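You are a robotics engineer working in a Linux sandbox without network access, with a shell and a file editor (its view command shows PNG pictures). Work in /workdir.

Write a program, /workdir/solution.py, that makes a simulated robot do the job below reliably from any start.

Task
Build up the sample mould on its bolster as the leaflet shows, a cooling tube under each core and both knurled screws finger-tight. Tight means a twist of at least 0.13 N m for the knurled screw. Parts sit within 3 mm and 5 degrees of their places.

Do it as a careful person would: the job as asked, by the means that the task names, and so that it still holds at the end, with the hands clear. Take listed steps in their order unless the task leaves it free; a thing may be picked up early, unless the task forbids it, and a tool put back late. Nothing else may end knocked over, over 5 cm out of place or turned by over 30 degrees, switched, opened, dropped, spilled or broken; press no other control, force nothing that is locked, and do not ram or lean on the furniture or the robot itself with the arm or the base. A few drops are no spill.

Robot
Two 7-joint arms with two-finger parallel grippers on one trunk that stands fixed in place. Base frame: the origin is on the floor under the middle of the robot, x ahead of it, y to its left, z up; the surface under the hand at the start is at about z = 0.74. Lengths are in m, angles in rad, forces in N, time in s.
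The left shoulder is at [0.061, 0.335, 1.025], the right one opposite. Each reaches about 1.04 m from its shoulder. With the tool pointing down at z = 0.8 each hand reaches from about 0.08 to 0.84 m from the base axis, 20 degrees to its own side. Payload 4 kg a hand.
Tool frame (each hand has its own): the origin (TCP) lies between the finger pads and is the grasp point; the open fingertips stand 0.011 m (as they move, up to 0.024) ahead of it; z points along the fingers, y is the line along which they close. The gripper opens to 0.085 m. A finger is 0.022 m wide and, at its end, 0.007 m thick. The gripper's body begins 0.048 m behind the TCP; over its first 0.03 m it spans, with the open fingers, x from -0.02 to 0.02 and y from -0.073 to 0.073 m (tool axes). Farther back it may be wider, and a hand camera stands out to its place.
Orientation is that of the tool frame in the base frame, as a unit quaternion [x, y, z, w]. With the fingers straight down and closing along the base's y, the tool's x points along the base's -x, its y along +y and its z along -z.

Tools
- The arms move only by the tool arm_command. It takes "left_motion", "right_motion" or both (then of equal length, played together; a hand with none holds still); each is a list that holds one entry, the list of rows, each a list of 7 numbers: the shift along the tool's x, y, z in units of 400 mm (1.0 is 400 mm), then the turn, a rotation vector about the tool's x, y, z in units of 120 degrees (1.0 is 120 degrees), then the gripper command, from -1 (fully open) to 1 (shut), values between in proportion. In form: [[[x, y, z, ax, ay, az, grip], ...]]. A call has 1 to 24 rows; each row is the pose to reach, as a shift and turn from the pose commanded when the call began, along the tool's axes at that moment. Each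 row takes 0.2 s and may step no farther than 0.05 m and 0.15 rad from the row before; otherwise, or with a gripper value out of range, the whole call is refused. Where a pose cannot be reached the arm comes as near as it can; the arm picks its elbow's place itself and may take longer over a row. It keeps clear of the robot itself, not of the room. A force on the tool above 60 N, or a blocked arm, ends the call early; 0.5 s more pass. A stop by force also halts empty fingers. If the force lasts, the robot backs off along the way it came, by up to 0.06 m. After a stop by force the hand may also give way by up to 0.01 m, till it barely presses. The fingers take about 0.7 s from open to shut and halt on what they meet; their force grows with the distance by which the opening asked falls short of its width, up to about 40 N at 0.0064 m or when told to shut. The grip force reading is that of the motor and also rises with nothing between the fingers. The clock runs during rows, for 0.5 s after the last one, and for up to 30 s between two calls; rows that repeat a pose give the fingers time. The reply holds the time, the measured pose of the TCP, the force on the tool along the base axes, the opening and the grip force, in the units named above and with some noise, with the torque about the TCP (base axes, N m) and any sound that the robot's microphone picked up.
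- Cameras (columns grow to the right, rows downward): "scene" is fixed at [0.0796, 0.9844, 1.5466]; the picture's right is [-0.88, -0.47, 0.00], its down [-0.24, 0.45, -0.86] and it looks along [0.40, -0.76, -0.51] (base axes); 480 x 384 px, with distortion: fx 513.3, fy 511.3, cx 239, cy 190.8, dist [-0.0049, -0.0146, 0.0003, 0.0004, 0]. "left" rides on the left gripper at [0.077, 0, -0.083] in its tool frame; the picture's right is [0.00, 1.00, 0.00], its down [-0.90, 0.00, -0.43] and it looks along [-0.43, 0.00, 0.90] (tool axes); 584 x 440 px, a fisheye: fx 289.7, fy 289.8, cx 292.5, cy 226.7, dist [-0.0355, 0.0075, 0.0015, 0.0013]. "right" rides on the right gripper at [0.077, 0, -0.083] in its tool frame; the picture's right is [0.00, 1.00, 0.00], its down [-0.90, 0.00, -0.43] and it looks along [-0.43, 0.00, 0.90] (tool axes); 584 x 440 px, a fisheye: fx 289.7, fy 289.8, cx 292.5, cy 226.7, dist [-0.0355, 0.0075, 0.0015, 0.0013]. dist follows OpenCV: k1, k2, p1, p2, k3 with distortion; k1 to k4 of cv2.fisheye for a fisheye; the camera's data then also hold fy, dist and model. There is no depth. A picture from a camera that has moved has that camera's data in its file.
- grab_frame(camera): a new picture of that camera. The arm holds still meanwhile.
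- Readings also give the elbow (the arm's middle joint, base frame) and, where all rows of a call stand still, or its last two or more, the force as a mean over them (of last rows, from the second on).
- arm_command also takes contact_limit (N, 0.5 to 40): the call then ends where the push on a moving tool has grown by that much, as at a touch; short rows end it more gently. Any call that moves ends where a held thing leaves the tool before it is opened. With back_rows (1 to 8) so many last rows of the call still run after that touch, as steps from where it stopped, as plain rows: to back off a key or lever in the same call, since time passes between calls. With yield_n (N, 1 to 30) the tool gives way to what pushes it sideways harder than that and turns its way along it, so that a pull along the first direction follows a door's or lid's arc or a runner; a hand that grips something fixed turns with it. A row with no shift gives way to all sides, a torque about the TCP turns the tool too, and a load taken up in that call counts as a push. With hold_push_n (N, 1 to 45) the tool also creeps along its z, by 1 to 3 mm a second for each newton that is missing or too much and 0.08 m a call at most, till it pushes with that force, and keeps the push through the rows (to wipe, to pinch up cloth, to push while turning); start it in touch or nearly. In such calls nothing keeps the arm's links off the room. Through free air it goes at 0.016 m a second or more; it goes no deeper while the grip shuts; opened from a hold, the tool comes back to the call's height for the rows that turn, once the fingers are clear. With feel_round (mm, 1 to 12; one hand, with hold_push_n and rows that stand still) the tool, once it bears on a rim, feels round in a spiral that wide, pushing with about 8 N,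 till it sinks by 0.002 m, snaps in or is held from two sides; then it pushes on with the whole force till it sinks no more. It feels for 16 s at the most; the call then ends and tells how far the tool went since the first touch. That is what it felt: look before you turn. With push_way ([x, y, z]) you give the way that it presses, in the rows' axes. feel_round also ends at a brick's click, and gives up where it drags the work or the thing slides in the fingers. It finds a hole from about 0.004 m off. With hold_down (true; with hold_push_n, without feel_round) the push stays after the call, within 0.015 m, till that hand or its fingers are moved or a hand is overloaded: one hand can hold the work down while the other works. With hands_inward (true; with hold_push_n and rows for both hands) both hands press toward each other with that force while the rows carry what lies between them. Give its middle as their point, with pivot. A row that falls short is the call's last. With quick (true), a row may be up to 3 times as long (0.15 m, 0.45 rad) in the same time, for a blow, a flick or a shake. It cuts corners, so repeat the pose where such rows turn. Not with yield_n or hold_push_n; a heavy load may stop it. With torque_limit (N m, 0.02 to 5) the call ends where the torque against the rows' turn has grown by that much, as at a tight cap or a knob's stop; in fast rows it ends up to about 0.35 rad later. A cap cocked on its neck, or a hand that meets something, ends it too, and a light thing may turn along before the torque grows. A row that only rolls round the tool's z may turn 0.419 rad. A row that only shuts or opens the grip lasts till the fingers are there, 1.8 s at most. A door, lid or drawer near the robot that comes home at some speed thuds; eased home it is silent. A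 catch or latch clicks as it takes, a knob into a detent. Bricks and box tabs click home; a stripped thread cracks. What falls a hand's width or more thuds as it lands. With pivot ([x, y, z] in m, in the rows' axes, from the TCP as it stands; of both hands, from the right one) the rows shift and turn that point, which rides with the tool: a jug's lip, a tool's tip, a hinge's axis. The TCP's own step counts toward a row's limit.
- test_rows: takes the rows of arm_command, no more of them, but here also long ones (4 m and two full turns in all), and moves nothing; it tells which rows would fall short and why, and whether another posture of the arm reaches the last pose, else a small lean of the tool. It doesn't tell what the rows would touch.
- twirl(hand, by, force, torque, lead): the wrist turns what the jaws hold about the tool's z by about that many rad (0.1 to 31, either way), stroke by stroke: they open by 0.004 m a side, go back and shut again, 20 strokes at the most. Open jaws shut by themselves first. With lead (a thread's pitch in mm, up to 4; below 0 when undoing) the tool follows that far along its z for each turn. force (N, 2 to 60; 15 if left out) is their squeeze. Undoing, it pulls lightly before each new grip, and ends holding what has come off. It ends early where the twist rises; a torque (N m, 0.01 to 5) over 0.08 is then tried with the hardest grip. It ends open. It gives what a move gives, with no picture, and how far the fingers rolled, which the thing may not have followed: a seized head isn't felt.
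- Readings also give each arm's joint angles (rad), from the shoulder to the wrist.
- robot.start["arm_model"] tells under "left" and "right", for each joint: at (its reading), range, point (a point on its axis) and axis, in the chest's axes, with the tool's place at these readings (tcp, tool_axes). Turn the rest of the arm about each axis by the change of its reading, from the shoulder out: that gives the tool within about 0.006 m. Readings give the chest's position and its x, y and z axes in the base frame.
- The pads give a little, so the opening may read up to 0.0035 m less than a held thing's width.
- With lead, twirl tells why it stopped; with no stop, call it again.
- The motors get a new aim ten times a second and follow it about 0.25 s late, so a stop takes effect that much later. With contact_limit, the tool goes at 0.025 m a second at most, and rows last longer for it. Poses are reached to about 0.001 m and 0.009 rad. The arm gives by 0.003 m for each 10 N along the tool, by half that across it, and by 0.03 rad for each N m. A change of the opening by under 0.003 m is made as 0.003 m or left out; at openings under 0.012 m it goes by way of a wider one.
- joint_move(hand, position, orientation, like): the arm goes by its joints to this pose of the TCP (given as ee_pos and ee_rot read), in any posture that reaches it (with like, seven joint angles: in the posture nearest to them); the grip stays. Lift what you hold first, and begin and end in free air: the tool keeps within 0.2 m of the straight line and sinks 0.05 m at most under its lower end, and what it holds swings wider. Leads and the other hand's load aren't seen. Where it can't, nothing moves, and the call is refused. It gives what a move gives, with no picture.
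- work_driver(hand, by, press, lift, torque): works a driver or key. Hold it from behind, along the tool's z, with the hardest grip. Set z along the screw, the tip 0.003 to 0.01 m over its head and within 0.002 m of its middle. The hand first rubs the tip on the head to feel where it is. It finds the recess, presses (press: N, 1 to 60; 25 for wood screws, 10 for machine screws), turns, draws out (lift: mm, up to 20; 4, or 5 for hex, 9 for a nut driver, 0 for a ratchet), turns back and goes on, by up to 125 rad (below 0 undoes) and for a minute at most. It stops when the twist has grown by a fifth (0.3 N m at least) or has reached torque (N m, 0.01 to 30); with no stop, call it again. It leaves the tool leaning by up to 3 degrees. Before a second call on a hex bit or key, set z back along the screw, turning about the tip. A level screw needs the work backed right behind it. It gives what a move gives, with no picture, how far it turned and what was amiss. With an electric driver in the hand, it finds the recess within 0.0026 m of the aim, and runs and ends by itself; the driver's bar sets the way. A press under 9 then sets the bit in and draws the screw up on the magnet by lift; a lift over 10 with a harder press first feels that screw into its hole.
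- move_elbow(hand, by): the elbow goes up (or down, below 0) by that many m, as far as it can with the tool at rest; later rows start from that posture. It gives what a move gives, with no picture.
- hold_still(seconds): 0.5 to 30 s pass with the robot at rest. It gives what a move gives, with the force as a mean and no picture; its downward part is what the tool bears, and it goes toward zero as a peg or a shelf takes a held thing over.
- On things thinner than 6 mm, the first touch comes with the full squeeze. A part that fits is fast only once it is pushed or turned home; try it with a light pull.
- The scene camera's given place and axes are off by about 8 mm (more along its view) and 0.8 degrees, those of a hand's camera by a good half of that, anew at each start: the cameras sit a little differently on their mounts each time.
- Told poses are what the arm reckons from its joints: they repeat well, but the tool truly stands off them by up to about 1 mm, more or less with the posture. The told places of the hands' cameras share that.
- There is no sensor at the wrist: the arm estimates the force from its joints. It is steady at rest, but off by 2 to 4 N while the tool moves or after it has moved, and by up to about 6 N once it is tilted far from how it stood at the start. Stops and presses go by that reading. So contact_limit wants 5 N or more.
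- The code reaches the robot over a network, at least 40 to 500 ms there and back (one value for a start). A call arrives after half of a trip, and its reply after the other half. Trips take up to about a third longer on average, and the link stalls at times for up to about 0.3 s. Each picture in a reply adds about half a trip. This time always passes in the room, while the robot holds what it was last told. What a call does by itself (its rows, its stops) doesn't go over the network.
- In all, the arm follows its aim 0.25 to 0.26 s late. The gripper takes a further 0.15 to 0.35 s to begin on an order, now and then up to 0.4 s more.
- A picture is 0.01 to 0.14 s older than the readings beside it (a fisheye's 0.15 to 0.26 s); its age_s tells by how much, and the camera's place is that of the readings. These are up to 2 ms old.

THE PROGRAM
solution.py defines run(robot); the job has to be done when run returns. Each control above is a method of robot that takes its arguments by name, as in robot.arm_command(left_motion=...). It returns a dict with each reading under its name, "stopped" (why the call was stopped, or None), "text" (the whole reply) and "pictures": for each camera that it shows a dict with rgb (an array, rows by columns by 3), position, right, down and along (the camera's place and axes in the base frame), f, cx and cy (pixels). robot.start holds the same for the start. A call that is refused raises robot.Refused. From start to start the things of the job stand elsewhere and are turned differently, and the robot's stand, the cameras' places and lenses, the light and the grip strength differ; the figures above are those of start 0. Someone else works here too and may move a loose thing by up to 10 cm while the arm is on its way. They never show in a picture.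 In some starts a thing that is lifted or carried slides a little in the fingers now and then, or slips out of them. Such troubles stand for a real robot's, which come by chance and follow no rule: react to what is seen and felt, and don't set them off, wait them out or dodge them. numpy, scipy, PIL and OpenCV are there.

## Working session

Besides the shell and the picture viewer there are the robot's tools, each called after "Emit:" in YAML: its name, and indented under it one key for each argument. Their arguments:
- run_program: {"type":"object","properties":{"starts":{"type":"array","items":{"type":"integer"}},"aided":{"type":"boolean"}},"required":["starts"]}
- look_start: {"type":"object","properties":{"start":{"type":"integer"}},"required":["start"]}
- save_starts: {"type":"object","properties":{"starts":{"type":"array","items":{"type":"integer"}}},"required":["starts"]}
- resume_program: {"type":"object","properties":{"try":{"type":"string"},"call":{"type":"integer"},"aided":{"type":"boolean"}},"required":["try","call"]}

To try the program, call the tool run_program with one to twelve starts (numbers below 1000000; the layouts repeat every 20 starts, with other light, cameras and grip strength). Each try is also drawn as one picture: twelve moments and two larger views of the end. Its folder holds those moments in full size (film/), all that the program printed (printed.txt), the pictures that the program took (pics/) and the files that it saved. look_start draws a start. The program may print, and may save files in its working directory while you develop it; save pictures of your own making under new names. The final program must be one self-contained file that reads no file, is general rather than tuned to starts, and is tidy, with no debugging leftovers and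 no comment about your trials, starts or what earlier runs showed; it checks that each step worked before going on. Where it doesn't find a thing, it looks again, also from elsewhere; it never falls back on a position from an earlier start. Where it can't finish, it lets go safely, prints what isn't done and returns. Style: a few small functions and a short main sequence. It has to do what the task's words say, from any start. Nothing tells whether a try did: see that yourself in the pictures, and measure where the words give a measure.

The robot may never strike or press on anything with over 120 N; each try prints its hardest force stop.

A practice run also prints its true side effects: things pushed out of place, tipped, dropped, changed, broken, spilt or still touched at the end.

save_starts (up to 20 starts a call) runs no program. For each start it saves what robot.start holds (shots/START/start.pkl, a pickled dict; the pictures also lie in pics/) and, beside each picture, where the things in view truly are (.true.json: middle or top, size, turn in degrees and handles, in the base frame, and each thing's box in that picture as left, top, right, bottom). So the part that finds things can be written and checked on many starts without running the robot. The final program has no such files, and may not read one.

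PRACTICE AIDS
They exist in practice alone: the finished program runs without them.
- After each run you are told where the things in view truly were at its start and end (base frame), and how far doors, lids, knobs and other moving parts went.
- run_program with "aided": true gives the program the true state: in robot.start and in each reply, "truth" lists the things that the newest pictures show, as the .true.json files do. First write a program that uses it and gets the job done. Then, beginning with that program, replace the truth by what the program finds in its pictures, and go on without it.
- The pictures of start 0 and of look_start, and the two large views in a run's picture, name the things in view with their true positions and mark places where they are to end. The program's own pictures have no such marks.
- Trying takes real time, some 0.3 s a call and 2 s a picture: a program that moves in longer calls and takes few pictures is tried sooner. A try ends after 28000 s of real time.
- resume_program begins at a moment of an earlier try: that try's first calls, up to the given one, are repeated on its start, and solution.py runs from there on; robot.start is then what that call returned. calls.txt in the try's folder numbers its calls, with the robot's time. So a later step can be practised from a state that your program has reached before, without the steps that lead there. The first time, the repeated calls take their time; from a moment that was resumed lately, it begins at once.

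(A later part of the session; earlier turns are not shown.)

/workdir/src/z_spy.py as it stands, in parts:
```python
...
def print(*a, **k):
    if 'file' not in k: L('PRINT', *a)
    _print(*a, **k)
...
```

Emit:
run_program:
  starts: [0,1,2,3,4,5,6,7,8,9]
  aided: true

```text
start 0: the program ran to its end; ended at 914 s after 439 calls; force stops 0; side effects: none; picture: runs/013_start0/film.png
truly, at the start (base frame, m): brass cooling tube middle [0.571, 0.192, 0.765], turned 74.0 degrees; mould core middle [0.651, 0.156, 0.766], turned 110.0 degrees; bronze stripper ring middle [0.654, -0.462, 0.746], turned 179.0 degrees; brass cooling tube middle [0.524, 0.056, 0.765], turned 148.0 degrees; mould core middle [0.481, -0.128, 0.766], turned 72.0 degrees; bronze stripper ring middle [0.485, -0.226, 0.746], turned -172.0 degrees; brass cooling tube middle [0.657, 0.037, 0.765], turned -143.0 degrees; mould core middle [0.712, 0.326, 0.766], turned -85.0 degrees; bronze stripper ring middle [0.557, -0.369, 0.746], turned 2.0 degrees; brass cooling tube middle [0.494, -0.004, 0.765], turned 128.0 degrees; mould core middle [0.58, 0.124, 0.766], turned -144.0 degrees; bronze stripper ring middle [0.729, -0.23, 0.746], turned 88.0 degrees; keeper bar middle [0.727, 0.102, 0.746], turned -97.0 degrees; keeper bar middle [0.669, -0.348, 0.746], turned -6.0 degrees; copper sprue puller middle [0.441, -0.318, 0.764], turned -69.0 degrees; thick guide pillar middle [0.437, -0.378, 0.784], turned -44.0 degrees
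truly, at the end (base frame, m): mould core middle [0.584, -0.166, 0.806], turned 80.0 degrees; bronze stripper ring middle [0.654, -0.462, 0.746], turned 179.0 degrees; mould core middle [0.656, -0.073, 0.806], turned 76.0 degrees; bronze stripper ring middle [0.485, -0.226, 0.746], turned -172.0 degrees; mould core middle [0.584, -0.073, 0.806], turned -126.0 degrees; bronze stripper ring middle [0.557, -0.369, 0.746], turned 2.0 degrees; mould core middle [0.656, -0.165, 0.806], turned 168.0 degrees; bronze stripper ring middle [0.729, -0.23, 0.746], turned 88.0 degrees; keeper bar middle [0.727, 0.102, 0.746], turned -97.0 degrees; keeper bar middle [0.657, -0.119, 0.798], turned 90.0 degrees; copper sprue puller middle [0.62, -0.12, 0.792], turned -99.0 degrees; thick guide pillar middle [0.437, -0.378, 0.784], turned -44.0 degrees; thin guide pillar middle [0.707, -0.283, 0.784], turned -77.0 degrees; knurled screw middle [0.832, -0.426, 0.749], turned 44.0 degrees; knurled screw middle [0.452, -0.461, 0.75], turned 57.0 degrees
Trying again: the keeper bar is not in the fingers
ttr(s._r, name)(**kw)
             ~~~~~~~~~~~~~~~~~~~^^^^^^
           ~~~~~~~~~~~~^^
Refused: it found no way there; nothing moved

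calls 438 t 913.3 cpu 39

start 1: the program ran to its end; ended at 1219 s after 639 calls; force stops 0; side effects: none; picture: runs/013_start1/film.png
truly, at the start (base frame, m): brass cooling tube middle [0.378, 0.403, 0.765], turned 152.0 degrees; mould core middle [0.735, 0.366, 0.766], turned -80.0 degrees; bronze stripper ring middle [0.412, -0.135, 0.746], turned 106.0 degrees; brass cooling tube middle [0.485, -0.023, 0.765], turned 103.0 degrees; mould core middle [0.64, 0.333, 0.766], turned -177.0 degrees; bronze stripper ring middle [0.69, -0.269, 0.746], turned -70.0 degrees; brass cooling tube middle [0.48, 0.41, 0.765], turned 136.0 degrees; mould core middle [0.803, 0.197, 0.766], turned -156.0 degrees; bronze stripper ring middle [0.55, -0.494, 0.746], turned 177.0 degrees; brass cooling tube middle [0.384, 0.01, 0.765], turned 78.0 degrees; mould core middle [0.703, 0.166, 0.766], turned -179.0 degrees; bronze stripper ring middle [0.743, -0.387, 0.746], turned -79.0 degrees; keeper bar middle [0.565, 0.23, 0.746], turned -139.0 degrees; keeper bar middle [0.576, -0.289, 0.746], turned -108.0 degrees; copper sprue puller middle [0.392, -0.064, 0.764], turned 140.0 degrees; thick guide pillar middle [0.71, -0.201, 0.784], turned -12.0 degrees
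truly, at the end (base frame, m): mould core middle [0.534, 0.026, 0.806], turned -122.0 degrees; bronze stripper ring middle [0.412, -0.135, 0.746], turned 106.0 degrees; mould core middle [0.606, 0.027, 0.806], turned 153.0 degrees; bronze stripper ring middle [0.69, -0.269, 0.746], turned -70.0 degrees; mould core middle [0.534, -0.066, 0.806], turned 173.0 degrees; bronze stripper ring middle [0.55, -0.494, 0.746], turned 177.0 degrees; mould core middle [0.606, -0.065, 0.806], turned 152.0 degrees; bronze stripper ring middle [0.743, -0.387, 0.746], turned -79.0 degrees; keeper bar middle [0.534, -0.02, 0.798], turned 90.0 degrees; keeper bar middle [0.606, -0.019, 0.798], turned -90.0 degrees; copper sprue puller middle [0.57, -0.02, 0.792], turned 156.0 degrees; thick guide pillar middle [0.638, -0.357, 0.784], turned -27.0 degrees; thin guide pillar middle [0.536, -0.4, 0.784], turned 4.0 degrees; knurled screw middle [0.687, -0.132, 0.749], turned 165.0 degrees; knurled screw middle [0.606, -0.02, 0.8], turned 73.0 degrees; pin block middle [0.445, -0.32, 0.749], turned -90.0 degrees
solution.py:1124: RuntimeWarning: invalid value encountered in arcsin
  if found: L('inspect', part.name, 'shift', _r(found.middle - part.middle), 'slope', _r(np.arcsin(found.axis[2]), 57.3), 'edges', _r(fit_edges(found, views, bench.solids(part), .001)[1], 1, 2), _true(found))
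Trying again: no knurled screw can be reached
Trying again: no knurled screw can be reached
Trying again: no knurled screw can be reached
Trying again: no knurled screw can be reached
h, bench.seat(name, xy))
  File "solution.py", line 1066, in install
    survey(bench)
    ~~~~~~^^^^^^^
  File "solution.py", line 1148, in survey
    if b.surveys >= 4: raise SystemError('too many surveys')
                       ^^^^^^^^^^^^^^^^^^^^^^^^^^^^^^^^^^^^^
SystemError: too many surveys

calls 639 t 1218.6 cpu 76

start 2: the program ran to its end; ended at 1381 s after 702 calls; force stops 0; side effects: keeper screw on the floor; picture: runs/013_start2/film.png
truly, at the start (base frame, m): brass cooling tube middle [0.367, 0.341, 0.765], turned -48.0 degrees; mould core middle [0.546, 0.107, 0.766], turned -179.0 degrees; bronze stripper ring middle [0.649, -0.594, 0.746], turned -119.0 degrees; brass cooling tube middle [0.617, 0.127, 0.765], turned -131.0 degrees; mould core middle [0.682, -0.115, 0.766], turned -62.0 degrees; bronze stripper ring middle [0.577, -0.554, 0.746], turned -78.0 degrees; brass cooling tube middle [0.531, 0.159, 0.765], turned 60.0 degrees; mould core middle [0.686, 0.066, 0.766], turned -62.0 degrees; bronze stripper ring middle [0.383, -0.467, 0.746], turned 84.0 degrees; brass cooling tube middle [0.385, 0.3, 0.765], turned -125.0 degrees; mould core middle [0.526, 0.321, 0.766], turned -13.0 degrees; bronze stripper ring middle [0.408, -0.228, 0.746], turned -142.0 degrees; keeper bar middle [0.425, -0.017, 0.746], turned 49.0 degrees; keeper bar middle [0.588, -0.322, 0.746], turned 16.0 degrees; copper sprue puller middle [0.768, -0.424, 0.764], turned 106.0 degrees; thick guide pillar middle [0.394, -0.163, 0.784], turned 96.0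 degrees
truly, at the end (base frame, m): mould core middle [0.606, -0.166, 0.806], turned 149.0 degrees; bronze stripper ring middle [0.649, -0.594, 0.746], turned -119.0 degrees; mould core middle [0.606, -0.074, 0.806], turned -46.0 degrees; bronze stripper ring middle [0.539, -0.616, 0.746], turned -77.0 degrees; mould core middle [0.534, -0.165, 0.806], turned -88.0 degrees; bronze stripper ring middle [0.383, -0.467, 0.746], turned 84.0 degrees; mould core middle [0.534, -0.073, 0.806], turned -58.0 degrees; bronze stripper ring middle [0.408, -0.228, 0.746], turned -142.0 degrees; keeper bar middle [0.534, -0.119, 0.798], turned 90.0 degrees; keeper bar middle [0.606, -0.12, 0.798], turned 90.0 degrees; copper sprue puller middle [0.57, -0.12, 0.792], turned 149.0 degrees; thick guide pillar middle [0.394, -0.163, 0.784], turned 96.0 degrees; thin guide pillar middle [0.638, -0.377, 0.75], turned -86.0 degrees; knurled screw middle [0.606, -0.12, 0.8], turned -77.0 degrees; pin block middle [0.445, -0.42, 0.749], turned -90.0 degrees; mould leaflet middle [0.843, -0.162, 0.873], turned -84.0 degrees
Trying again: stopped (left hand): the held thing left the tool; the commanded pose is now the measured one
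Trying again: stopped (right hand): the held thing left the tool; the commanded pose is now the measured one
Trying again: a knurled screw is no longer where it was
Trying again: a knurled screw is no longer where it was
h, bench.seat(name, xy))
  File "solution.py", line 1066, in install
    survey(bench)
    ~~~~~~^^^^^^^
  File "solution.py", line 1148, in survey
    if b.surveys >= 4: raise SystemError('too many surveys')
                       ^^^^^^^^^^^^^^^^^^^^^^^^^^^^^^^^^^^^^
SystemError: too many surveys

calls 702 t 1381.1 cpu 73

start 3: the program ran to its end; ended at 629 s after 401 calls; force stops 0; side effects: none; picture: runs/013_start3/film.png
truly, at the start (base frame, m): brass cooling tube middle [0.722, 0.202, 0.765], turned 72.0 degrees; mould core middle [0.733, 0.004, 0.766], turned 84.0 degrees; bronze stripper ring middle [0.637, -0.384, 0.746], turned -111.0 degrees; brass cooling tube middle [0.617, 0.326, 0.765], turned 52.0 degrees; mould core middle [0.492, -0.006, 0.766], turned 118.0 degrees; bronze stripper ring middle [0.704, -0.46, 0.746], turned -14.0 degrees; brass cooling tube middle [0.784, 0.31, 0.765], turned -79.0 degrees; mould core middle [0.548, 0.379, 0.766], turned -46.0 degrees; bronze stripper ring middle [0.522, -0.128, 0.746], turned -9.0 degrees; brass cooling tube middle [0.612, 0.204, 0.765], turned -174.0 degrees; mould core middle [0.7, 0.253, 0.766], turned -107.0 degrees; bronze stripper ring middle [0.595, -0.261, 0.746], turned -62.0 degrees; keeper bar middle [0.62, 0.15, 0.746], turned 2.0 degrees; keeper bar middle [0.442, -0.158, 0.746], turned 75.0 degrees; copper sprue puller middle [0.434, -0.445, 0.764], turned -116.0 degrees; thick guide pillar middle [0.476, -0.588, 0.784], turned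 74.0 degrees
truly, at the end (base frame, m): brass cooling tube middle [0.584, -0.116, 0.793], turned 27.0 degrees; mould core middle [0.733, 0.004, 0.766], turned 84.0 degrees; bronze stripper ring middle [0.637, -0.384, 0.746], turned -111.0 degrees; brass cooling tube middle [0.656, -0.024, 0.793], turned 7.0 degrees; mould core middle [0.492, -0.006, 0.766], turned 118.0 degrees; bronze stripper ring middle [0.704, -0.46, 0.746], turned -14.0 degrees; brass cooling tube middle [0.656, -0.116, 0.793], turned -125.0 degrees; mould core middle [0.548, 0.379, 0.766], turned -46.0 degrees; bronze stripper ring middle [0.522, -0.128, 0.746], turned -9.0 degrees; brass cooling tube middle [0.584, -0.024, 0.793], turned 171.0 degrees; mould core middle [0.7, 0.253, 0.766], turned -107.0 degrees; bronze stripper ring middle [0.595, -0.261, 0.746], turned -62.0 degrees; keeper bar middle [0.62, 0.15, 0.746], turned 2.0 degrees; keeper bar middle [0.442, -0.158, 0.746], turned 75.0 degrees; copper sprue puller middle [0.637, -0.159, 0.801], turned -162.0 degrees; thick guide pillar middle [0.476, -0.588, 0.784], turned 74.0 degrees
Trying again: stopped (right hand): the held thing left the tool; the commanded pose is now the measured one
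Trying again: a sprue puller is no longer where it was
Trying again: no sprue puller can be reached
Trying again: a sprue puller is no longer where it was
h, bench.seat(name, xy))
  File "solution.py", line 1066, in install
    survey(bench)
    ~~~~~~^^^^^^^
  File "solution.py", line 1148, in survey
    if b.surveys >= 4: raise SystemError('too many surveys')
                       ^^^^^^^^^^^^^^^^^^^^^^^^^^^^^^^^^^^^^
SystemError: too many surveys

calls 401 t 628.7 cpu 65

start 4: the program ran to its end; ended at 674 s after 355 calls; force stops 0; side effects: bubbler is still touched; picture: runs/013_start4/film.png
truly, at the start (base frame, m): brass cooling tube middle [0.441, 0.104, 0.765], turned -4.0 degrees; mould core middle [0.741, 0.248, 0.766], turned -155.0 degrees; bronze stripper ring middle [0.46, -0.365, 0.746], turned 89.0 degrees; brass cooling tube middle [0.525, 0.27, 0.765], turned 45.0 degrees; mould core middle [0.646, -0.098, 0.766], turned 121.0 degrees; bronze stripper ring middle [0.548, -0.388, 0.746], turned 174.0 degrees; brass cooling tube middle [0.663, 0.14, 0.765], turned -66.0 degrees; mould core middle [0.335, 0.269, 0.766], turned -107.0 degrees; bronze stripper ring middle [0.552, -0.529, 0.746], turned -132.0 degrees; brass cooling tube middle [0.379, 0.05, 0.765], turned -1.0 degrees; mould core middle [0.448, 0.275, 0.766], turned 7.0 degrees; bronze stripper ring middle [0.495, -0.297, 0.746], turned 78.0 degrees; keeper bar middle [0.384, -0.077, 0.746], turned 68.0 degrees; keeper bar middle [0.622, -0.311, 0.746], turned -96.0 degrees; copper sprue puller middle [0.38, -0.207, 0.764], turned 19.0 degrees; thick guide pillar middle [0.394, -0.527, 0.784], turned -174.0 degrees
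truly, at the end (base frame, m): brass cooling tube middle [0.629, 0.213, 0.855], turned 111.0 degrees; mould core middle [0.741, 0.248, 0.766], turned -155.0 degrees; bronze stripper ring middle [0.46, -0.365, 0.746], turned 89.0 degrees; brass cooling tube middle [0.556, -0.024, 0.793], turned 14.0 degrees; mould core middle [0.646, -0.098, 0.766], turned 121.0 degrees; bronze stripper ring middle [0.548, -0.388, 0.746], turned 174.0 degrees; brass cooling tube middle [0.484, -0.024, 0.793], turned -80.0 degrees; mould core middle [0.335, 0.269, 0.766], turned -107.0 degrees; bronze stripper ring middle [0.552, -0.529, 0.746], turned -132.0 degrees; brass cooling tube middle [0.556, -0.116, 0.793], turned -16.0 degrees; mould core middle [0.448, 0.275, 0.766], turned 7.0 degrees; bronze stripper ring middle [0.495, -0.297, 0.746], turned 78.0 degrees; keeper bar middle [0.384, -0.077, 0.746], turned 68.0 degrees; keeper bar middle [0.622, -0.311, 0.746], turned -96.0 degrees; copper sprue puller middle [0.38, -0.207, 0.764], turned 19.0 degrees; thick guide pillar middle [0.394, -0.527, 0.784], turned -174.0 degrees
Trying again: the cooling tube is not in the fingers
Trying again: the cooling tube is not in the fingers
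ttr(s._r, name)(**kw)
             ~~~~~~~~~~~~~~~~~~~^^^^^^
           ~~~~~~~~~~~~^^
Refused: it found no way there; nothing moved

calls 354 t 673.7 cpu 57

start 5: the program ran to its end; ended at 765 s after 442 calls; force stops 0; side effects: keeper screw is still touched; picture: runs/013_start5/film.png
truly, at the start (base frame, m): brass cooling tube middle [0.318, 0.142, 0.765], turned -57.0 degrees; mould core middle [0.528, 0.14, 0.766], turned -56.0 degrees; bronze stripper ring middle [0.459, -0.271, 0.746], turned 55.0 degrees; brass cooling tube middle [0.369, 0.482, 0.765], turned 103.0 degrees; mould core middle [0.42, 0.384, 0.766], turned 178.0 degrees; bronze stripper ring middle [0.536, -0.229, 0.746], turned -79.0 degrees; brass cooling tube middle [0.279, -0.064, 0.765], turned 103.0 degrees; mould core middle [0.551, 0.355, 0.766], turned -161.0 degrees; bronze stripper ring middle [0.55, -0.057, 0.746], turned -109.0 degrees; brass cooling tube middle [0.557, 0.433, 0.765], turned -64.0 degrees; mould core middle [0.363, 0.421, 0.766], turned 60.0 degrees; bronze stripper ring middle [0.316, -0.457, 0.746], turned 145.0 degrees; keeper bar middle [0.479, 0.24, 0.746], turned 160.0 degrees; keeper bar middle [0.417, -0.192, 0.746], turned -2.0 degrees; copper sprue puller middle [0.292, 0.084, 0.764], turned 130.0 degrees; thick guide pillar middle [0.555, -0.124, 0.784], turned 42.0 degrees
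truly, at the end (base frame, m): mould core middle [0.384, 0.076, 0.806], turned -88.0 degrees; bronze stripper ring middle [0.459, -0.271, 0.746], turned 55.0 degrees; mould core middle [0.456, -0.016, 0.806], turned 119.0 degrees; bronze stripper ring middle [0.536, -0.229, 0.746], turned -79.0 degrees; mould core middle [0.456, 0.076, 0.806], turned 164.0 degrees; bronze stripper ring middle [0.55, -0.057, 0.746], turned -109.0 degrees; mould core middle [0.384, -0.016, 0.806], turned 1.0 degrees; bronze stripper ring middle [0.316, -0.457, 0.746], turned 145.0 degrees; keeper bar middle [0.456, 0.029, 0.798], turned 90.0 degrees; keeper bar middle [0.385, 0.03, 0.798], turned 90.0 degrees; copper sprue puller middle [0.42, 0.03, 0.792], turned 130.0 degrees; thick guide pillar middle [0.555, -0.124, 0.784], turned 42.0 degrees; thin guide pillar middle [0.55, -0.374, 0.784], turned 47.0 degrees; knurled screw middle [0.609, 0.511, 0.863], turned 132.0 degrees; knurled screw middle [0.632, 0.433, 0.75], turned 124.0 degrees; tube block middle [0.295, 0.33, 0.749], turned -90.0 degrees
solution.py:1124: RuntimeWarning: invalid value encountered in arcsin
  if found: L('inspect', part.name, 'shift', _r(found.middle - part.middle), 'slope', _r(np.arcsin(found.axis[2]), 57.3), 'edges', _r(fit_edges(found, views, bench.solids(part), .001)[1], 1, 2), _true(found))
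ttr(s._r, name)(**kw)
             ~~~~~~~~~~~~~~~~~~~^^^^^^
           ~~~~~~~~~~~~^^
Refused: it found no way there; nothing moved

calls 441 t 764.4 cpu 35

start 6: the program ran to its end; ended at 1069 s after 599 calls; force stops 0; side effects: keeper screw is still touched; picture: runs/013_start6/film.png
truly, at the start (base frame, m): brass cooling tube middle [0.468, 0.205, 0.765], turned -73.0 degrees; mould core middle [0.581, 0.339, 0.766], turned -92.0 degrees; bronze stripper ring middle [0.388, -0.007, 0.746], turned -143.0 degrees; brass cooling tube middle [0.341, 0.36, 0.765], turned 46.0 degrees; mould core middle [0.355, 0.174, 0.766], turned 57.0 degrees; bronze stripper ring middle [0.331, -0.148, 0.746], turned 108.0 degrees; brass cooling tube middle [0.682, 0.056, 0.765], turned -158.0 degrees; mould core middle [0.635, 0.12, 0.766], turned 168.0 degrees; bronze stripper ring middle [0.473, -0.337, 0.746], turned -103.0 degrees; brass cooling tube middle [0.63, 0.247, 0.765], turned -64.0 degrees; mould core middle [0.409, 0.109, 0.766], turned 126.0 degrees; bronze stripper ring middle [0.712, -0.362, 0.746], turned 148.0 degrees; keeper bar middle [0.607, 0.465, 0.746], turned 14.0 degrees; keeper bar middle [0.56, -0.224, 0.746], turned 127.0 degrees; copper sprue puller middle [0.456, -0.431, 0.764], turned 56.0 degrees; thick guide pillar middle [0.488, -0.481, 0.784], turned 98.0 degrees
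truly, at the end (base frame, m): mould core middle [0.556, 0.076, 0.806], turned -123.0 degrees; bronze stripper ring middle [0.388, -0.007, 0.746], turned -143.0 degrees; mould core middle [0.484, 0.076, 0.806], turned 76.0 degrees; bronze stripper ring middle [0.331, -0.148, 0.746], turned 108.0 degrees; mould core middle [0.556, -0.016, 0.806], turned 152.0 degrees; bronze stripper ring middle [0.473, -0.337, 0.746], turned -103.0 degrees; mould core middle [0.484, -0.016, 0.806], turned 77.0 degrees; bronze stripper ring middle [0.712, -0.362, 0.746], turned 148.0 degrees; keeper bar middle [0.556, 0.03, 0.798], turned -90.0 degrees; keeper bar middle [0.484, 0.03, 0.798], turned -91.0 degrees; copper sprue puller middle [0.52, 0.03, 0.792], turned 120.0 degrees; thick guide pillar middle [0.488, -0.481, 0.784], turned 98.0 degrees; thin guide pillar middle [0.576, -0.342, 0.784], turned 26.0 degrees; knurled screw middle [0.403, -0.074, 0.858], turned -47.0 degrees; knurled screw middle [0.678, -0.227, 0.75], turned 8.0 degrees; pin block middle [0.395, -0.27, 0.749], turned -90.0 degrees
Trying again: a core is no longer where it was
Trying again: the keeper bar is not in the fingers
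solution.py:1124: RuntimeWarning: invalid value encountered in arcsin
  if found: L('inspect', part.name, 'shift', _r(found.middle - part.middle), 'slope', _r(np.arcsin(found.axis[2]), 57.3), 'edges', _r(fit_edges(found, views, bench.solids(part), .001)[1], 1, 2), _true(found))
Trying again: the knurled screw is not in the fingers
ttr(s._r, name)(**kw)
             ~~~~~~~~~~~~~~~~~~~^^^^^^
           ~~~~~~~~~~~~^^
Refused: it found no way there; nothing moved

calls 598 t 1068.8 cpu 64

start 7: the program ran to its end; ended at 1330 s after 642 calls; force stops 0; side effects: none; picture: runs/013_start7/film.png
truly, at the start (base frame, m): brass cooling tube middle [0.38, 0.183, 0.765], turned -98.0 degrees; mould core middle [0.676, 0.254, 0.766], turned 2.0 degrees; bronze stripper ring middle [0.501, -0.596, 0.746], turned -132.0 degrees; brass cooling tube middle [0.431, 0.066, 0.765], turned 108.0 degrees; mould core middle [0.613, 0.406, 0.766], turned 134.0 degrees; bronze stripper ring middle [0.509, -0.328, 0.746], turned -78.0 degrees; brass cooling tube middle [0.382, 0.342, 0.765], turned -171.0 degrees; mould core middle [0.447, -0.061, 0.766], turned 108.0 degrees; bronze stripper ring middle [0.379, -0.382, 0.746], turned -125.0 degrees; brass cooling tube middle [0.636, 0.263, 0.765], turned 28.0 degrees; mould core middle [0.621, 0.336, 0.766], turned -68.0 degrees; bronze stripper ring middle [0.749, -0.409, 0.746], turned 158.0 degrees; keeper bar middle [0.636, 0.128, 0.746], turned -17.0 degrees; keeper bar middle [0.559, -0.257, 0.746], turned -5.0 degrees; copper sprue puller middle [0.502, -0.396, 0.764], turned 103.0 degrees; thick guide pillar middle [0.682, -0.349, 0.784], turned -20.0 degrees
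truly, at the end (base frame, m): mould core middle [0.534, -0.024, 0.806], turned -28.0 degrees; bronze stripper ring middle [0.501, -0.596, 0.746], turned -132.0 degrees; mould core middle [0.534, -0.116, 0.806], turned 73.0 degrees; bronze stripper ring middle [0.509, -0.328, 0.746], turned -78.0 degrees; mould core middle [0.606, -0.116, 0.806], turned 91.0 degrees; bronze stripper ring middle [0.379, -0.382, 0.746], turned -125.0 degrees; mould core middle [0.606, -0.024, 0.806], turned -99.0 degrees; bronze stripper ring middle [0.749, -0.409, 0.746], turned 158.0 degrees; keeper bar middle [0.606, -0.071, 0.798], turned -90.0 degrees; keeper bar middle [0.535, -0.07, 0.798], turned 90.0 degrees; copper sprue puller middle [0.57, -0.07, 0.792], turned 146.0 degrees; thick guide pillar middle [0.659, -0.505, 0.784], turned -35.0 degrees; thin guide pillar middle [0.639, -0.306, 0.784], turned 76.0 degrees; knurled screw middle [0.629, -0.417, 0.749], turned -126.0 degrees; knurled screw middle [0.606, -0.07, 0.8], turned -13.0 degrees
Trying again: a knurled screw is no longer where it was
Not done: a knurled screw could not be put in
calls 642 t 1329.5 cpu 55

start 8: the program ran to its end; ended at 968 s after 574 calls; force stops 0; side effects: none; picture: runs/013_start8/film.png
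truly, at the start (base frame, m): brass cooling tube middle [0.596, 0.281, 0.765], turned 62.0 degrees; mould core middle [0.394, 0.14, 0.766], turned 46.0 degrees; bronze stripper ring middle [0.592, -0.389, 0.746], turned 76.0 degrees; brass cooling tube middle [0.426, 0.475, 0.765], turned -36.0 degrees; mould core middle [0.781, 0.404, 0.766], turned 154.0 degrees; bronze stripper ring middle [0.433, -0.095, 0.746], turned -90.0 degrees; brass cooling tube middle [0.381, 0.324, 0.765], turned 165.0 degrees; mould core middle [0.688, 0.172, 0.766], turned 146.0 degrees; bronze stripper ring middle [0.398, 0.023, 0.746], turned 21.0 degrees; brass cooling tube middle [0.54, 0.242, 0.765], turned -24.0 degrees; mould core middle [0.459, 0.179, 0.766], turned -19.0 degrees; bronze stripper ring middle [0.722, -0.235, 0.746], turned 165.0 degrees; keeper bar middle [0.569, 0.507, 0.746], turned -56.0 degrees; keeper bar middle [0.755, -0.441, 0.746], turned -103.0 degrees; copper sprue puller middle [0.461, 0.013, 0.764], turned 120.0 degrees; thick guide pillar middle [0.536, -0.21, 0.784], turned 27.0 degrees
truly, at the end (base frame, m): mould core middle [0.534, 0.077, 0.806], turned 46.0 degrees; bronze stripper ring middle [0.592, -0.389, 0.746], turned 76.0 degrees; mould core middle [0.534, -0.016, 0.806], turned 110.0 degrees; bronze stripper ring middle [0.433, -0.095, 0.746], turned -90.0 degrees; mould core middle [0.606, 0.077, 0.806], turned 133.0 degrees; bronze stripper ring middle [0.398, 0.023, 0.746], turned 21.0 degrees; mould core middle [0.606, -0.015, 0.806], turned -32.0 degrees; bronze stripper ring middle [0.678, -0.347, 0.746], turned 165.0 degrees; keeper bar middle [0.606, 0.031, 0.798], turned -90.0 degrees; keeper bar middle [0.698,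 -0.082, 0.746], turned 61.0 degrees; copper sprue puller middle [0.57, 0.03, 0.792], turned 121.0 degrees; thick guide pillar middle [0.536, -0.21, 0.784], turned 27.0 degrees; thin guide pillar middle [0.436, -0.427, 0.784], turned 31.0 degrees; knurled screw middle [0.641, -0.252, 0.749], turned 148.0 degrees; knurled screw middle [0.559, -0.275, 0.75], turned 156.0 degrees; mould leaflet middle [0.866, 0.037, 0.873], turned -97.0 degrees
Trying again: stopped (left hand): the held thing left the tool; the commanded pose is now the measured one
solution.py:1124: RuntimeWarning: invalid value encountered in arcsin
  if found: L('inspect', part.name, 'shift', _r(found.middle - part.middle), 'slope', _r(np.arcsin(found.axis[2]), 57.3), 'edges', _r(fit_edges(found, views, bench.solids(part), .001)[1], 1, 2), _true(found))
Trying again: stopped (right hand): the held thing left the tool; the commanded pose is now the measured one
Trying again: no keeper bar can be reached
Trying again: no keeper bar can be reached
h, bench.seat(name, xy))
  File "solution.py", line 1066, in install
    survey(bench)
    ~~~~~~^^^^^^^
  File "solution.py", line 1148, in survey
    if b.surveys >= 4: raise SystemError('too many surveys')
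                       ^^^^^^^^^^^^^^^^^^^^^^^^^^^^^^^^^^^^^
SystemError: too many surveys

calls 574 t 967.5 cpu 68

start 9: the program ran to its end; ended at 1388 s after 630 calls; force stops 0; side effects: none; picture: runs/013_start9/film.png
truly, at the start (base frame, m): brass cooling tube middle [0.429, 0.032, 0.765], turned 176.0 degrees; mould core middle [0.565, 0.211, 0.766], turned -40.0 degrees; bronze stripper ring middle [0.385, -0.376, 0.746], turned -98.0 degrees; brass cooling tube middle [0.445, 0.372, 0.765], turned -74.0 degrees; mould core middle [0.698, -0.016, 0.766], turned -125.0 degrees; bronze stripper ring middle [0.43, -0.613, 0.746], turned -103.0 degrees; brass cooling tube middle [0.668, 0.118, 0.765], turned 140.0 degrees; mould core middle [0.693, 0.218, 0.766], turned 77.0 degrees; bronze stripper ring middle [0.648, -0.429, 0.746], turned 35.0 degrees; brass cooling tube middle [0.397, 0.118, 0.765], turned 25.0 degrees; mould core middle [0.602, 0.384, 0.766], turned -163.0 degrees; bronze stripper ring middle [0.701, -0.522, 0.746], turned 167.0 degrees; keeper bar middle [0.571, 0.105, 0.746], turned 1.0 degrees; keeper bar middle [0.576, -0.331, 0.746], turned -175.0 degrees; copper sprue puller middle [0.381, -0.27, 0.764], turned -75.0 degrees; thick guide pillar middle [0.714, -0.415, 0.784], turned 27.0 degrees
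truly, at the end (base frame, m): mould core middle [0.606, -0.166, 0.806], turned -68.0 degrees; bronze stripper ring middle [0.385, -0.376, 0.746], turned -98.0 degrees; mould core middle [0.606, -0.074, 0.806], turned -123.0 degrees; bronze stripper ring middle [0.43, -0.613, 0.746], turned -103.0 degrees; mould core middle [0.534, -0.166, 0.806], turned 37.0 degrees; bronze stripper ring middle [0.648, -0.429, 0.746], turned 35.0 degrees; mould core middle [0.534, -0.074, 0.806], turned 160.0 degrees; bronze stripper ring middle [0.701, -0.522, 0.746], turned 167.0 degrees; keeper bar middle [0.534, -0.12, 0.798], turned -90.0 degrees; keeper bar middle [0.606, -0.119, 0.798], turned -90.0 degrees; copper sprue puller middle [0.57, -0.12, 0.792], turned -75.0 degrees; thick guide pillar middle [0.714, -0.415, 0.784], turned 27.0 degrees; thin guide pillar middle [0.427, -0.211, 0.784], turned -105.0 degrees; knurled screw middle [0.561, -0.568, 0.749], turned 114.0 degrees; knurled screw middle [0.606, -0.12, 0.8], turned 93.0 degrees; pin block middle [0.445, -0.42, 0.749], turned -90.0 degrees
Trying again: the core is not in the fingers
solution.py:1124: RuntimeWarning: invalid value encountered in arcsin
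  if found: L('inspect', part.name, 'shift', _r(found.middle - part.middle), 'slope', _r(np.arcsin(found.axis[2]), 57.3), 'edges', _r(fit_edges(found, views, bench.solids(part), .001)[1], 1, 2), _true(found))
Trying again: no knurled screw can be reached
Trying again: no knurled screw can be reached
Trying again: no knurled screw can be reached
h, bench.seat(name, xy))
  File "solution.py", line 1066, in install
    survey(bench)
    ~~~~~~^^^^^^^
  File "solution.py", line 1148, in survey
    if b.surveys >= 4: raise SystemError('too many surveys')
                       ^^^^^^^^^^^^^^^^^^^^^^^^^^^^^^^^^^^^^
SystemError: too many surveys

calls 630 t 1387.6 cpu 70
```

```bash
cd /workdir && cat > lg.py <<'E'
import re,sys,glob
def short(l):
    l=re.sub(r"arm_command |slope (90.0|nan) |stopped (in row \d+ )?\((left|right) hand\): |(left|right) joints allow a turn about the tool's z of: \[[^]]*\]|; the commanded pose.*| \d+s(?=\])",'',l)
    l=l.replace("{'contact_limit': 6}","lower").replace("{'contact_limit': 8}","reach").replace('Trying again: ','')
    l=re.sub(r"the force on the tool.*",'TOUCH',l); l=re.sub(r"\{'hold_push_n.*?\}",'feel',l); l=re.sub(r' +',' ',l); l=re.sub(r'(\d{3})\.\d',r'\1',l)
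    return l.rstrip()[:210]
if __name__=='__main__':
  before=int(sys.argv[2]) if len(sys.argv)>2 else 3
  for d in sorted(glob.glob(f'runs/{sys.argv[1]}')):
    L=[l for l in open(d+'/log.txt') if l.startswith('[') and 'held w' not in l]; keep=set(); last=None
    for i,l in enumerate(L):
        if 'PRINT' in l or 'REFUSED' in l:
            msg=l.split(']',1)[1]
            if msg!=last or 'survey' not in L[i-1]: keep|=set(range(max(0,i-before),i+1))
            last=msg
    print('==',d)
    for i in sorted(keep):
        if 'survey' not in L[i] or i==min(j for j in keep if j>=i): print(short(L[i]))
E
python lg.py '013_start[0-6]' 3 | cut -c1-170
```

```text
== runs/013_start0
[346] PICK keeper right cost 0.59 at [644, -344, 765] tilt 12.0 head -6.0 -> [656, -143, 817] 12.0 90.0
[349] r reach [643, -344, 765] F [-0.8, 0.6, 0.7] w 0.0543 |
[351] r {} [643, -345, 837] F [0.6, 2.0, -2.0] w 0.0 | the held thing left the tool;
[351] PRINT the keeper bar is not in the fingers
[427] the right tool went since the first touch: [0.0005, -0.0004, -0.0283] it sank and bears again, or is held from two sides
[428] r lower [656, -145, 817] F [0.8, 0.6, -0.9] w 0.0441 | TOUCH
[437] inspect keeper shift [-0.6, 0.8, -1.2] edges [0.6, 0.55] err [-1.2, 1.3, -1.2] tilt 0
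[438] REFUSED joint_move it found no way there; nothing moved
== runs/013_start1
[398] r reach [709, -200, 814] F [-1.1, 0.6, 0.9] w 0.0304 |
[403] in hand over err [-0.7, -0.1, 1.0] tilt 1
[405] r lower [638, -356, 815] F [-0.1, 0.0, -0.8] w 0.0199 | TOUCH
[408] PRINT no knurled screw can be reached
[575] fingers rolled: 15.708 strokes: 6
[576] twirl r {'by': 31, 'force': 15, 'torque': 0.25, 'lead': 1.5} [606, -19.5, 836] F [-0.9, -0.4, -0.2] w 0.0297 | the twist at the wrist rose to the torque asked for
[576] fingers rolled: 9.669 strokes: 6 stopped: the twist at the wrist rose to the torque asked for
[578] PRINT no knurled screw can be reached
[633] survey cpu 10 missing {} lying [('screw', [687, -130])] leaflet [753, -78.5, 34.9] 2
[639] inspect screw shift [0.1, -3.2, -5.5] slope 15.6 edges [0.54, 0.51]
[639] PRINT no knurled screw can be reached
== runs/013_start2
[398] PICK screw left cost 0.43 at [450, -113, 767] tilt 15.0 head -1.0 -> [599, 123, 769] 0.0 2.0
[402] l reach [450, -113, 767] F [0.6, -1.4, 3.1] w 0.03 |
[405] joint_move l {} [505, -54.3, 875] F [3.2, 4.0, 0.9] w 0.0 | the held thing left the tool; the comma
[405] PRINT the held thing left the tool
[496] PICK thin right cost 0.00 at [539, -415, 814] tilt 0.0 head -15.0 -> [639, -356, 814] 0.0 0.0
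[499] r reach [538, -416, 813] F [0.2, -0.8, -0.4] w 0.0256 |
[502] joint_move r {} [603, -381, 925] F [-0.3, 0.0, -2.4] w 0.0 | the held thing left the tool; the comm
[502] PRINT the held thing left the tool
[610] in hand over err [-1.7, 1.1, 4.2] tilt 90
[612] r lower [628, -484, 771] F [0.2, -0.9, -0.9] w 0.0216 | TOUCH
[621] inspect screw NOT FOUND [0.19, 0.13]
[621] PRINT a knurled screw is no longer where it was
[691] in hand over err [1.4, 0.5, 1.1] tilt 91
[693] r lower [628, -380, 767] F [-2.7, 0.0, 0.6] w 0.0156 | TOUCH
[702] inspect screw NOT FOUND [0.08, 0.08]
[702] PRINT a knurled screw is no longer where it was
== runs/013_start3
[212] PICK puller right cost 0.02 at [435, -444, 793] tilt 0.0 head -15.0 -> [621, -69.1, 821] 0.0 30.0
[215] r reach [435, -444, 794] F [1.7, -1.6, 0.1] w 0.0276 |
[218] joint_move r {} [621, -85.5, 900] F [-2.0, 0.9, -0.6] w 0.0 | the held thing left the tool; the comm
[218] PRINT the held thing left the tool
[276] survey cpu 14 missing {} lying [('screw', [558, -565]), ('screw', [670, -244])] leaflet [779, -55.2, -34.9] 2
[283] inspect puller NOT FOUND [0.54, 0.22] err [66.1, -296, -37.0] tilt 90
[283] PRINT a sprue puller is no longer where it was
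[338] survey cpu 15 missing {'puller': 1} lying [('screw', [561, -563]), ('screw', [669, -245])] leaflet [779, -56.7, -34.9] 2
[338] PRINT no sprue puller can be reached
[394] survey cpu 13 missing {} lying [('screw', [559, -563]), ('screw', [669, -246])] leaflet [779, -55.2, -34.9] 2
[401] inspect puller NOT FOUND [0.24, 0.56] err [66.1, -300, -37.0] tilt 90
[401] PRINT a sprue puller is no longer where it was
== runs/013_start4
[139] PICK tube right cost 0.07 at [442, 104, 789] tilt 0.0 head 45.0 -> [556, -114, 821] 0.0 30.0
[142] r reach [442, 104, 789] F [-0.5, 0.6, 1.2] w 0.0201 |
[144] r {} [442, 104, 881] F [-2.6, 0.0, -0.2] w 0.0 | the held thing left the tool;
[144] PRINT the cooling tube is not in the fingers
[260] inspect tube shift [-0.9, -1.3, -1.4] slope -7.1 edges [0.63, 0.62] err [0.2, 0.9, -0.9] tilt 93
[260] PICK tube left cost 0.80 at [402, 109, 766] tilt 7.0 head -97.0 -> [629, 214, 765] 0.0 -79.0
[263] l reach [403, 108, 766] F [-0.2, -1.4, -1.5] w 0.0605 |
[264] PRINT the cooling tube is not in the fingers
[348] inspect tube shift [0.5, -0.7, -1.1] slope -10.3 edges [0.62, 0.62] err [-0.1, 0.4, -0.6] tilt 93
[348] PICK tube left cost 0.59 at [597, 206, 761] tilt 62.0 head 12.0 -> [578, 173, 795] 38.0 120
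[352] l reach [596, 206, 762] F [0.8, 0.5, -1.9] w 0.0201 |
[354] REFUSED joint_move it found no way there; nothing moved
== runs/013_start5
[436] inspect screw shift [-1.3, -3.8, -3.5] slope 4.5 edges [0.56, 0.51]
[436] PICK screw left cost 0.43 at [587, 492, 765] tilt 54.0 head 38.0 -> [456, 46.6, 833] 32.0 90.0
[439] l reach [587, 492, 764] F [-1.0, 1.1, 2.3] w 0.0304 |
[441] REFUSED joint_move it found no way there; nothing moved
== runs/013_start6
[274] l lower [555, -16.6, 827] F [-0.9, -0.8, 1.5] w 0.026 | TOUCH
[283] inspect core shift [-0.2, 0.9, -0.2] edges [0.56, 0.44] err [-0.1, -0.4, -0.7] tilt 0
[289] inspect core NOT FOUND [0.07, 0.07] err [11.4, 75.0, -0.5] tilt 0
[289] PRINT a core is no longer where it was
[401] PICK keeper left cost 0.60 at [581, 457, 765] tilt 12.0 head 14.0 -> [556, 54.1, 817] 12.0 -90.0
[404] l reach [581, 456, 765] F [-0.6, -0.4, 1.6] w 0.0545 |
[406] l {} [581, 456, 834] F [-1.0, 0.2, -0.7] w 0.0225 | the held thing left the tool;
[406] PRINT the keeper bar is not in the fingers
[524] PICK screw right cost 0.33 at [673, -197, 767] tilt 56.0 head 97.0 -> [556, 12.2, 833] 32.0 -90.0
[527] r reach [673, -196, 766] F [-1.7, -1.5, 3.3] w 0.0305 |
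[529] r {} [674, -196, 835] F [-2.5, -3.4, 0.1] w 0.0 | the held thing left the tool;
[529] PRINT the knurled screw is not in the fingers
[593] inspect screw shift [-0.7, 2.7, -2.1] slope 18.0 edges [0.54, 0.46]
[593] PICK screw left cost 0.38 at [384, -61.8, 770] tilt 40.0 head -31.0 -> [559, 41.1, 833] 32.0 75.0
[596] l reach [383, -63.3, 769] F [-0.5, 0.0, 0.9] w 0.03 |
[598] REFUSED joint_move it found no way there; nothing moved
```

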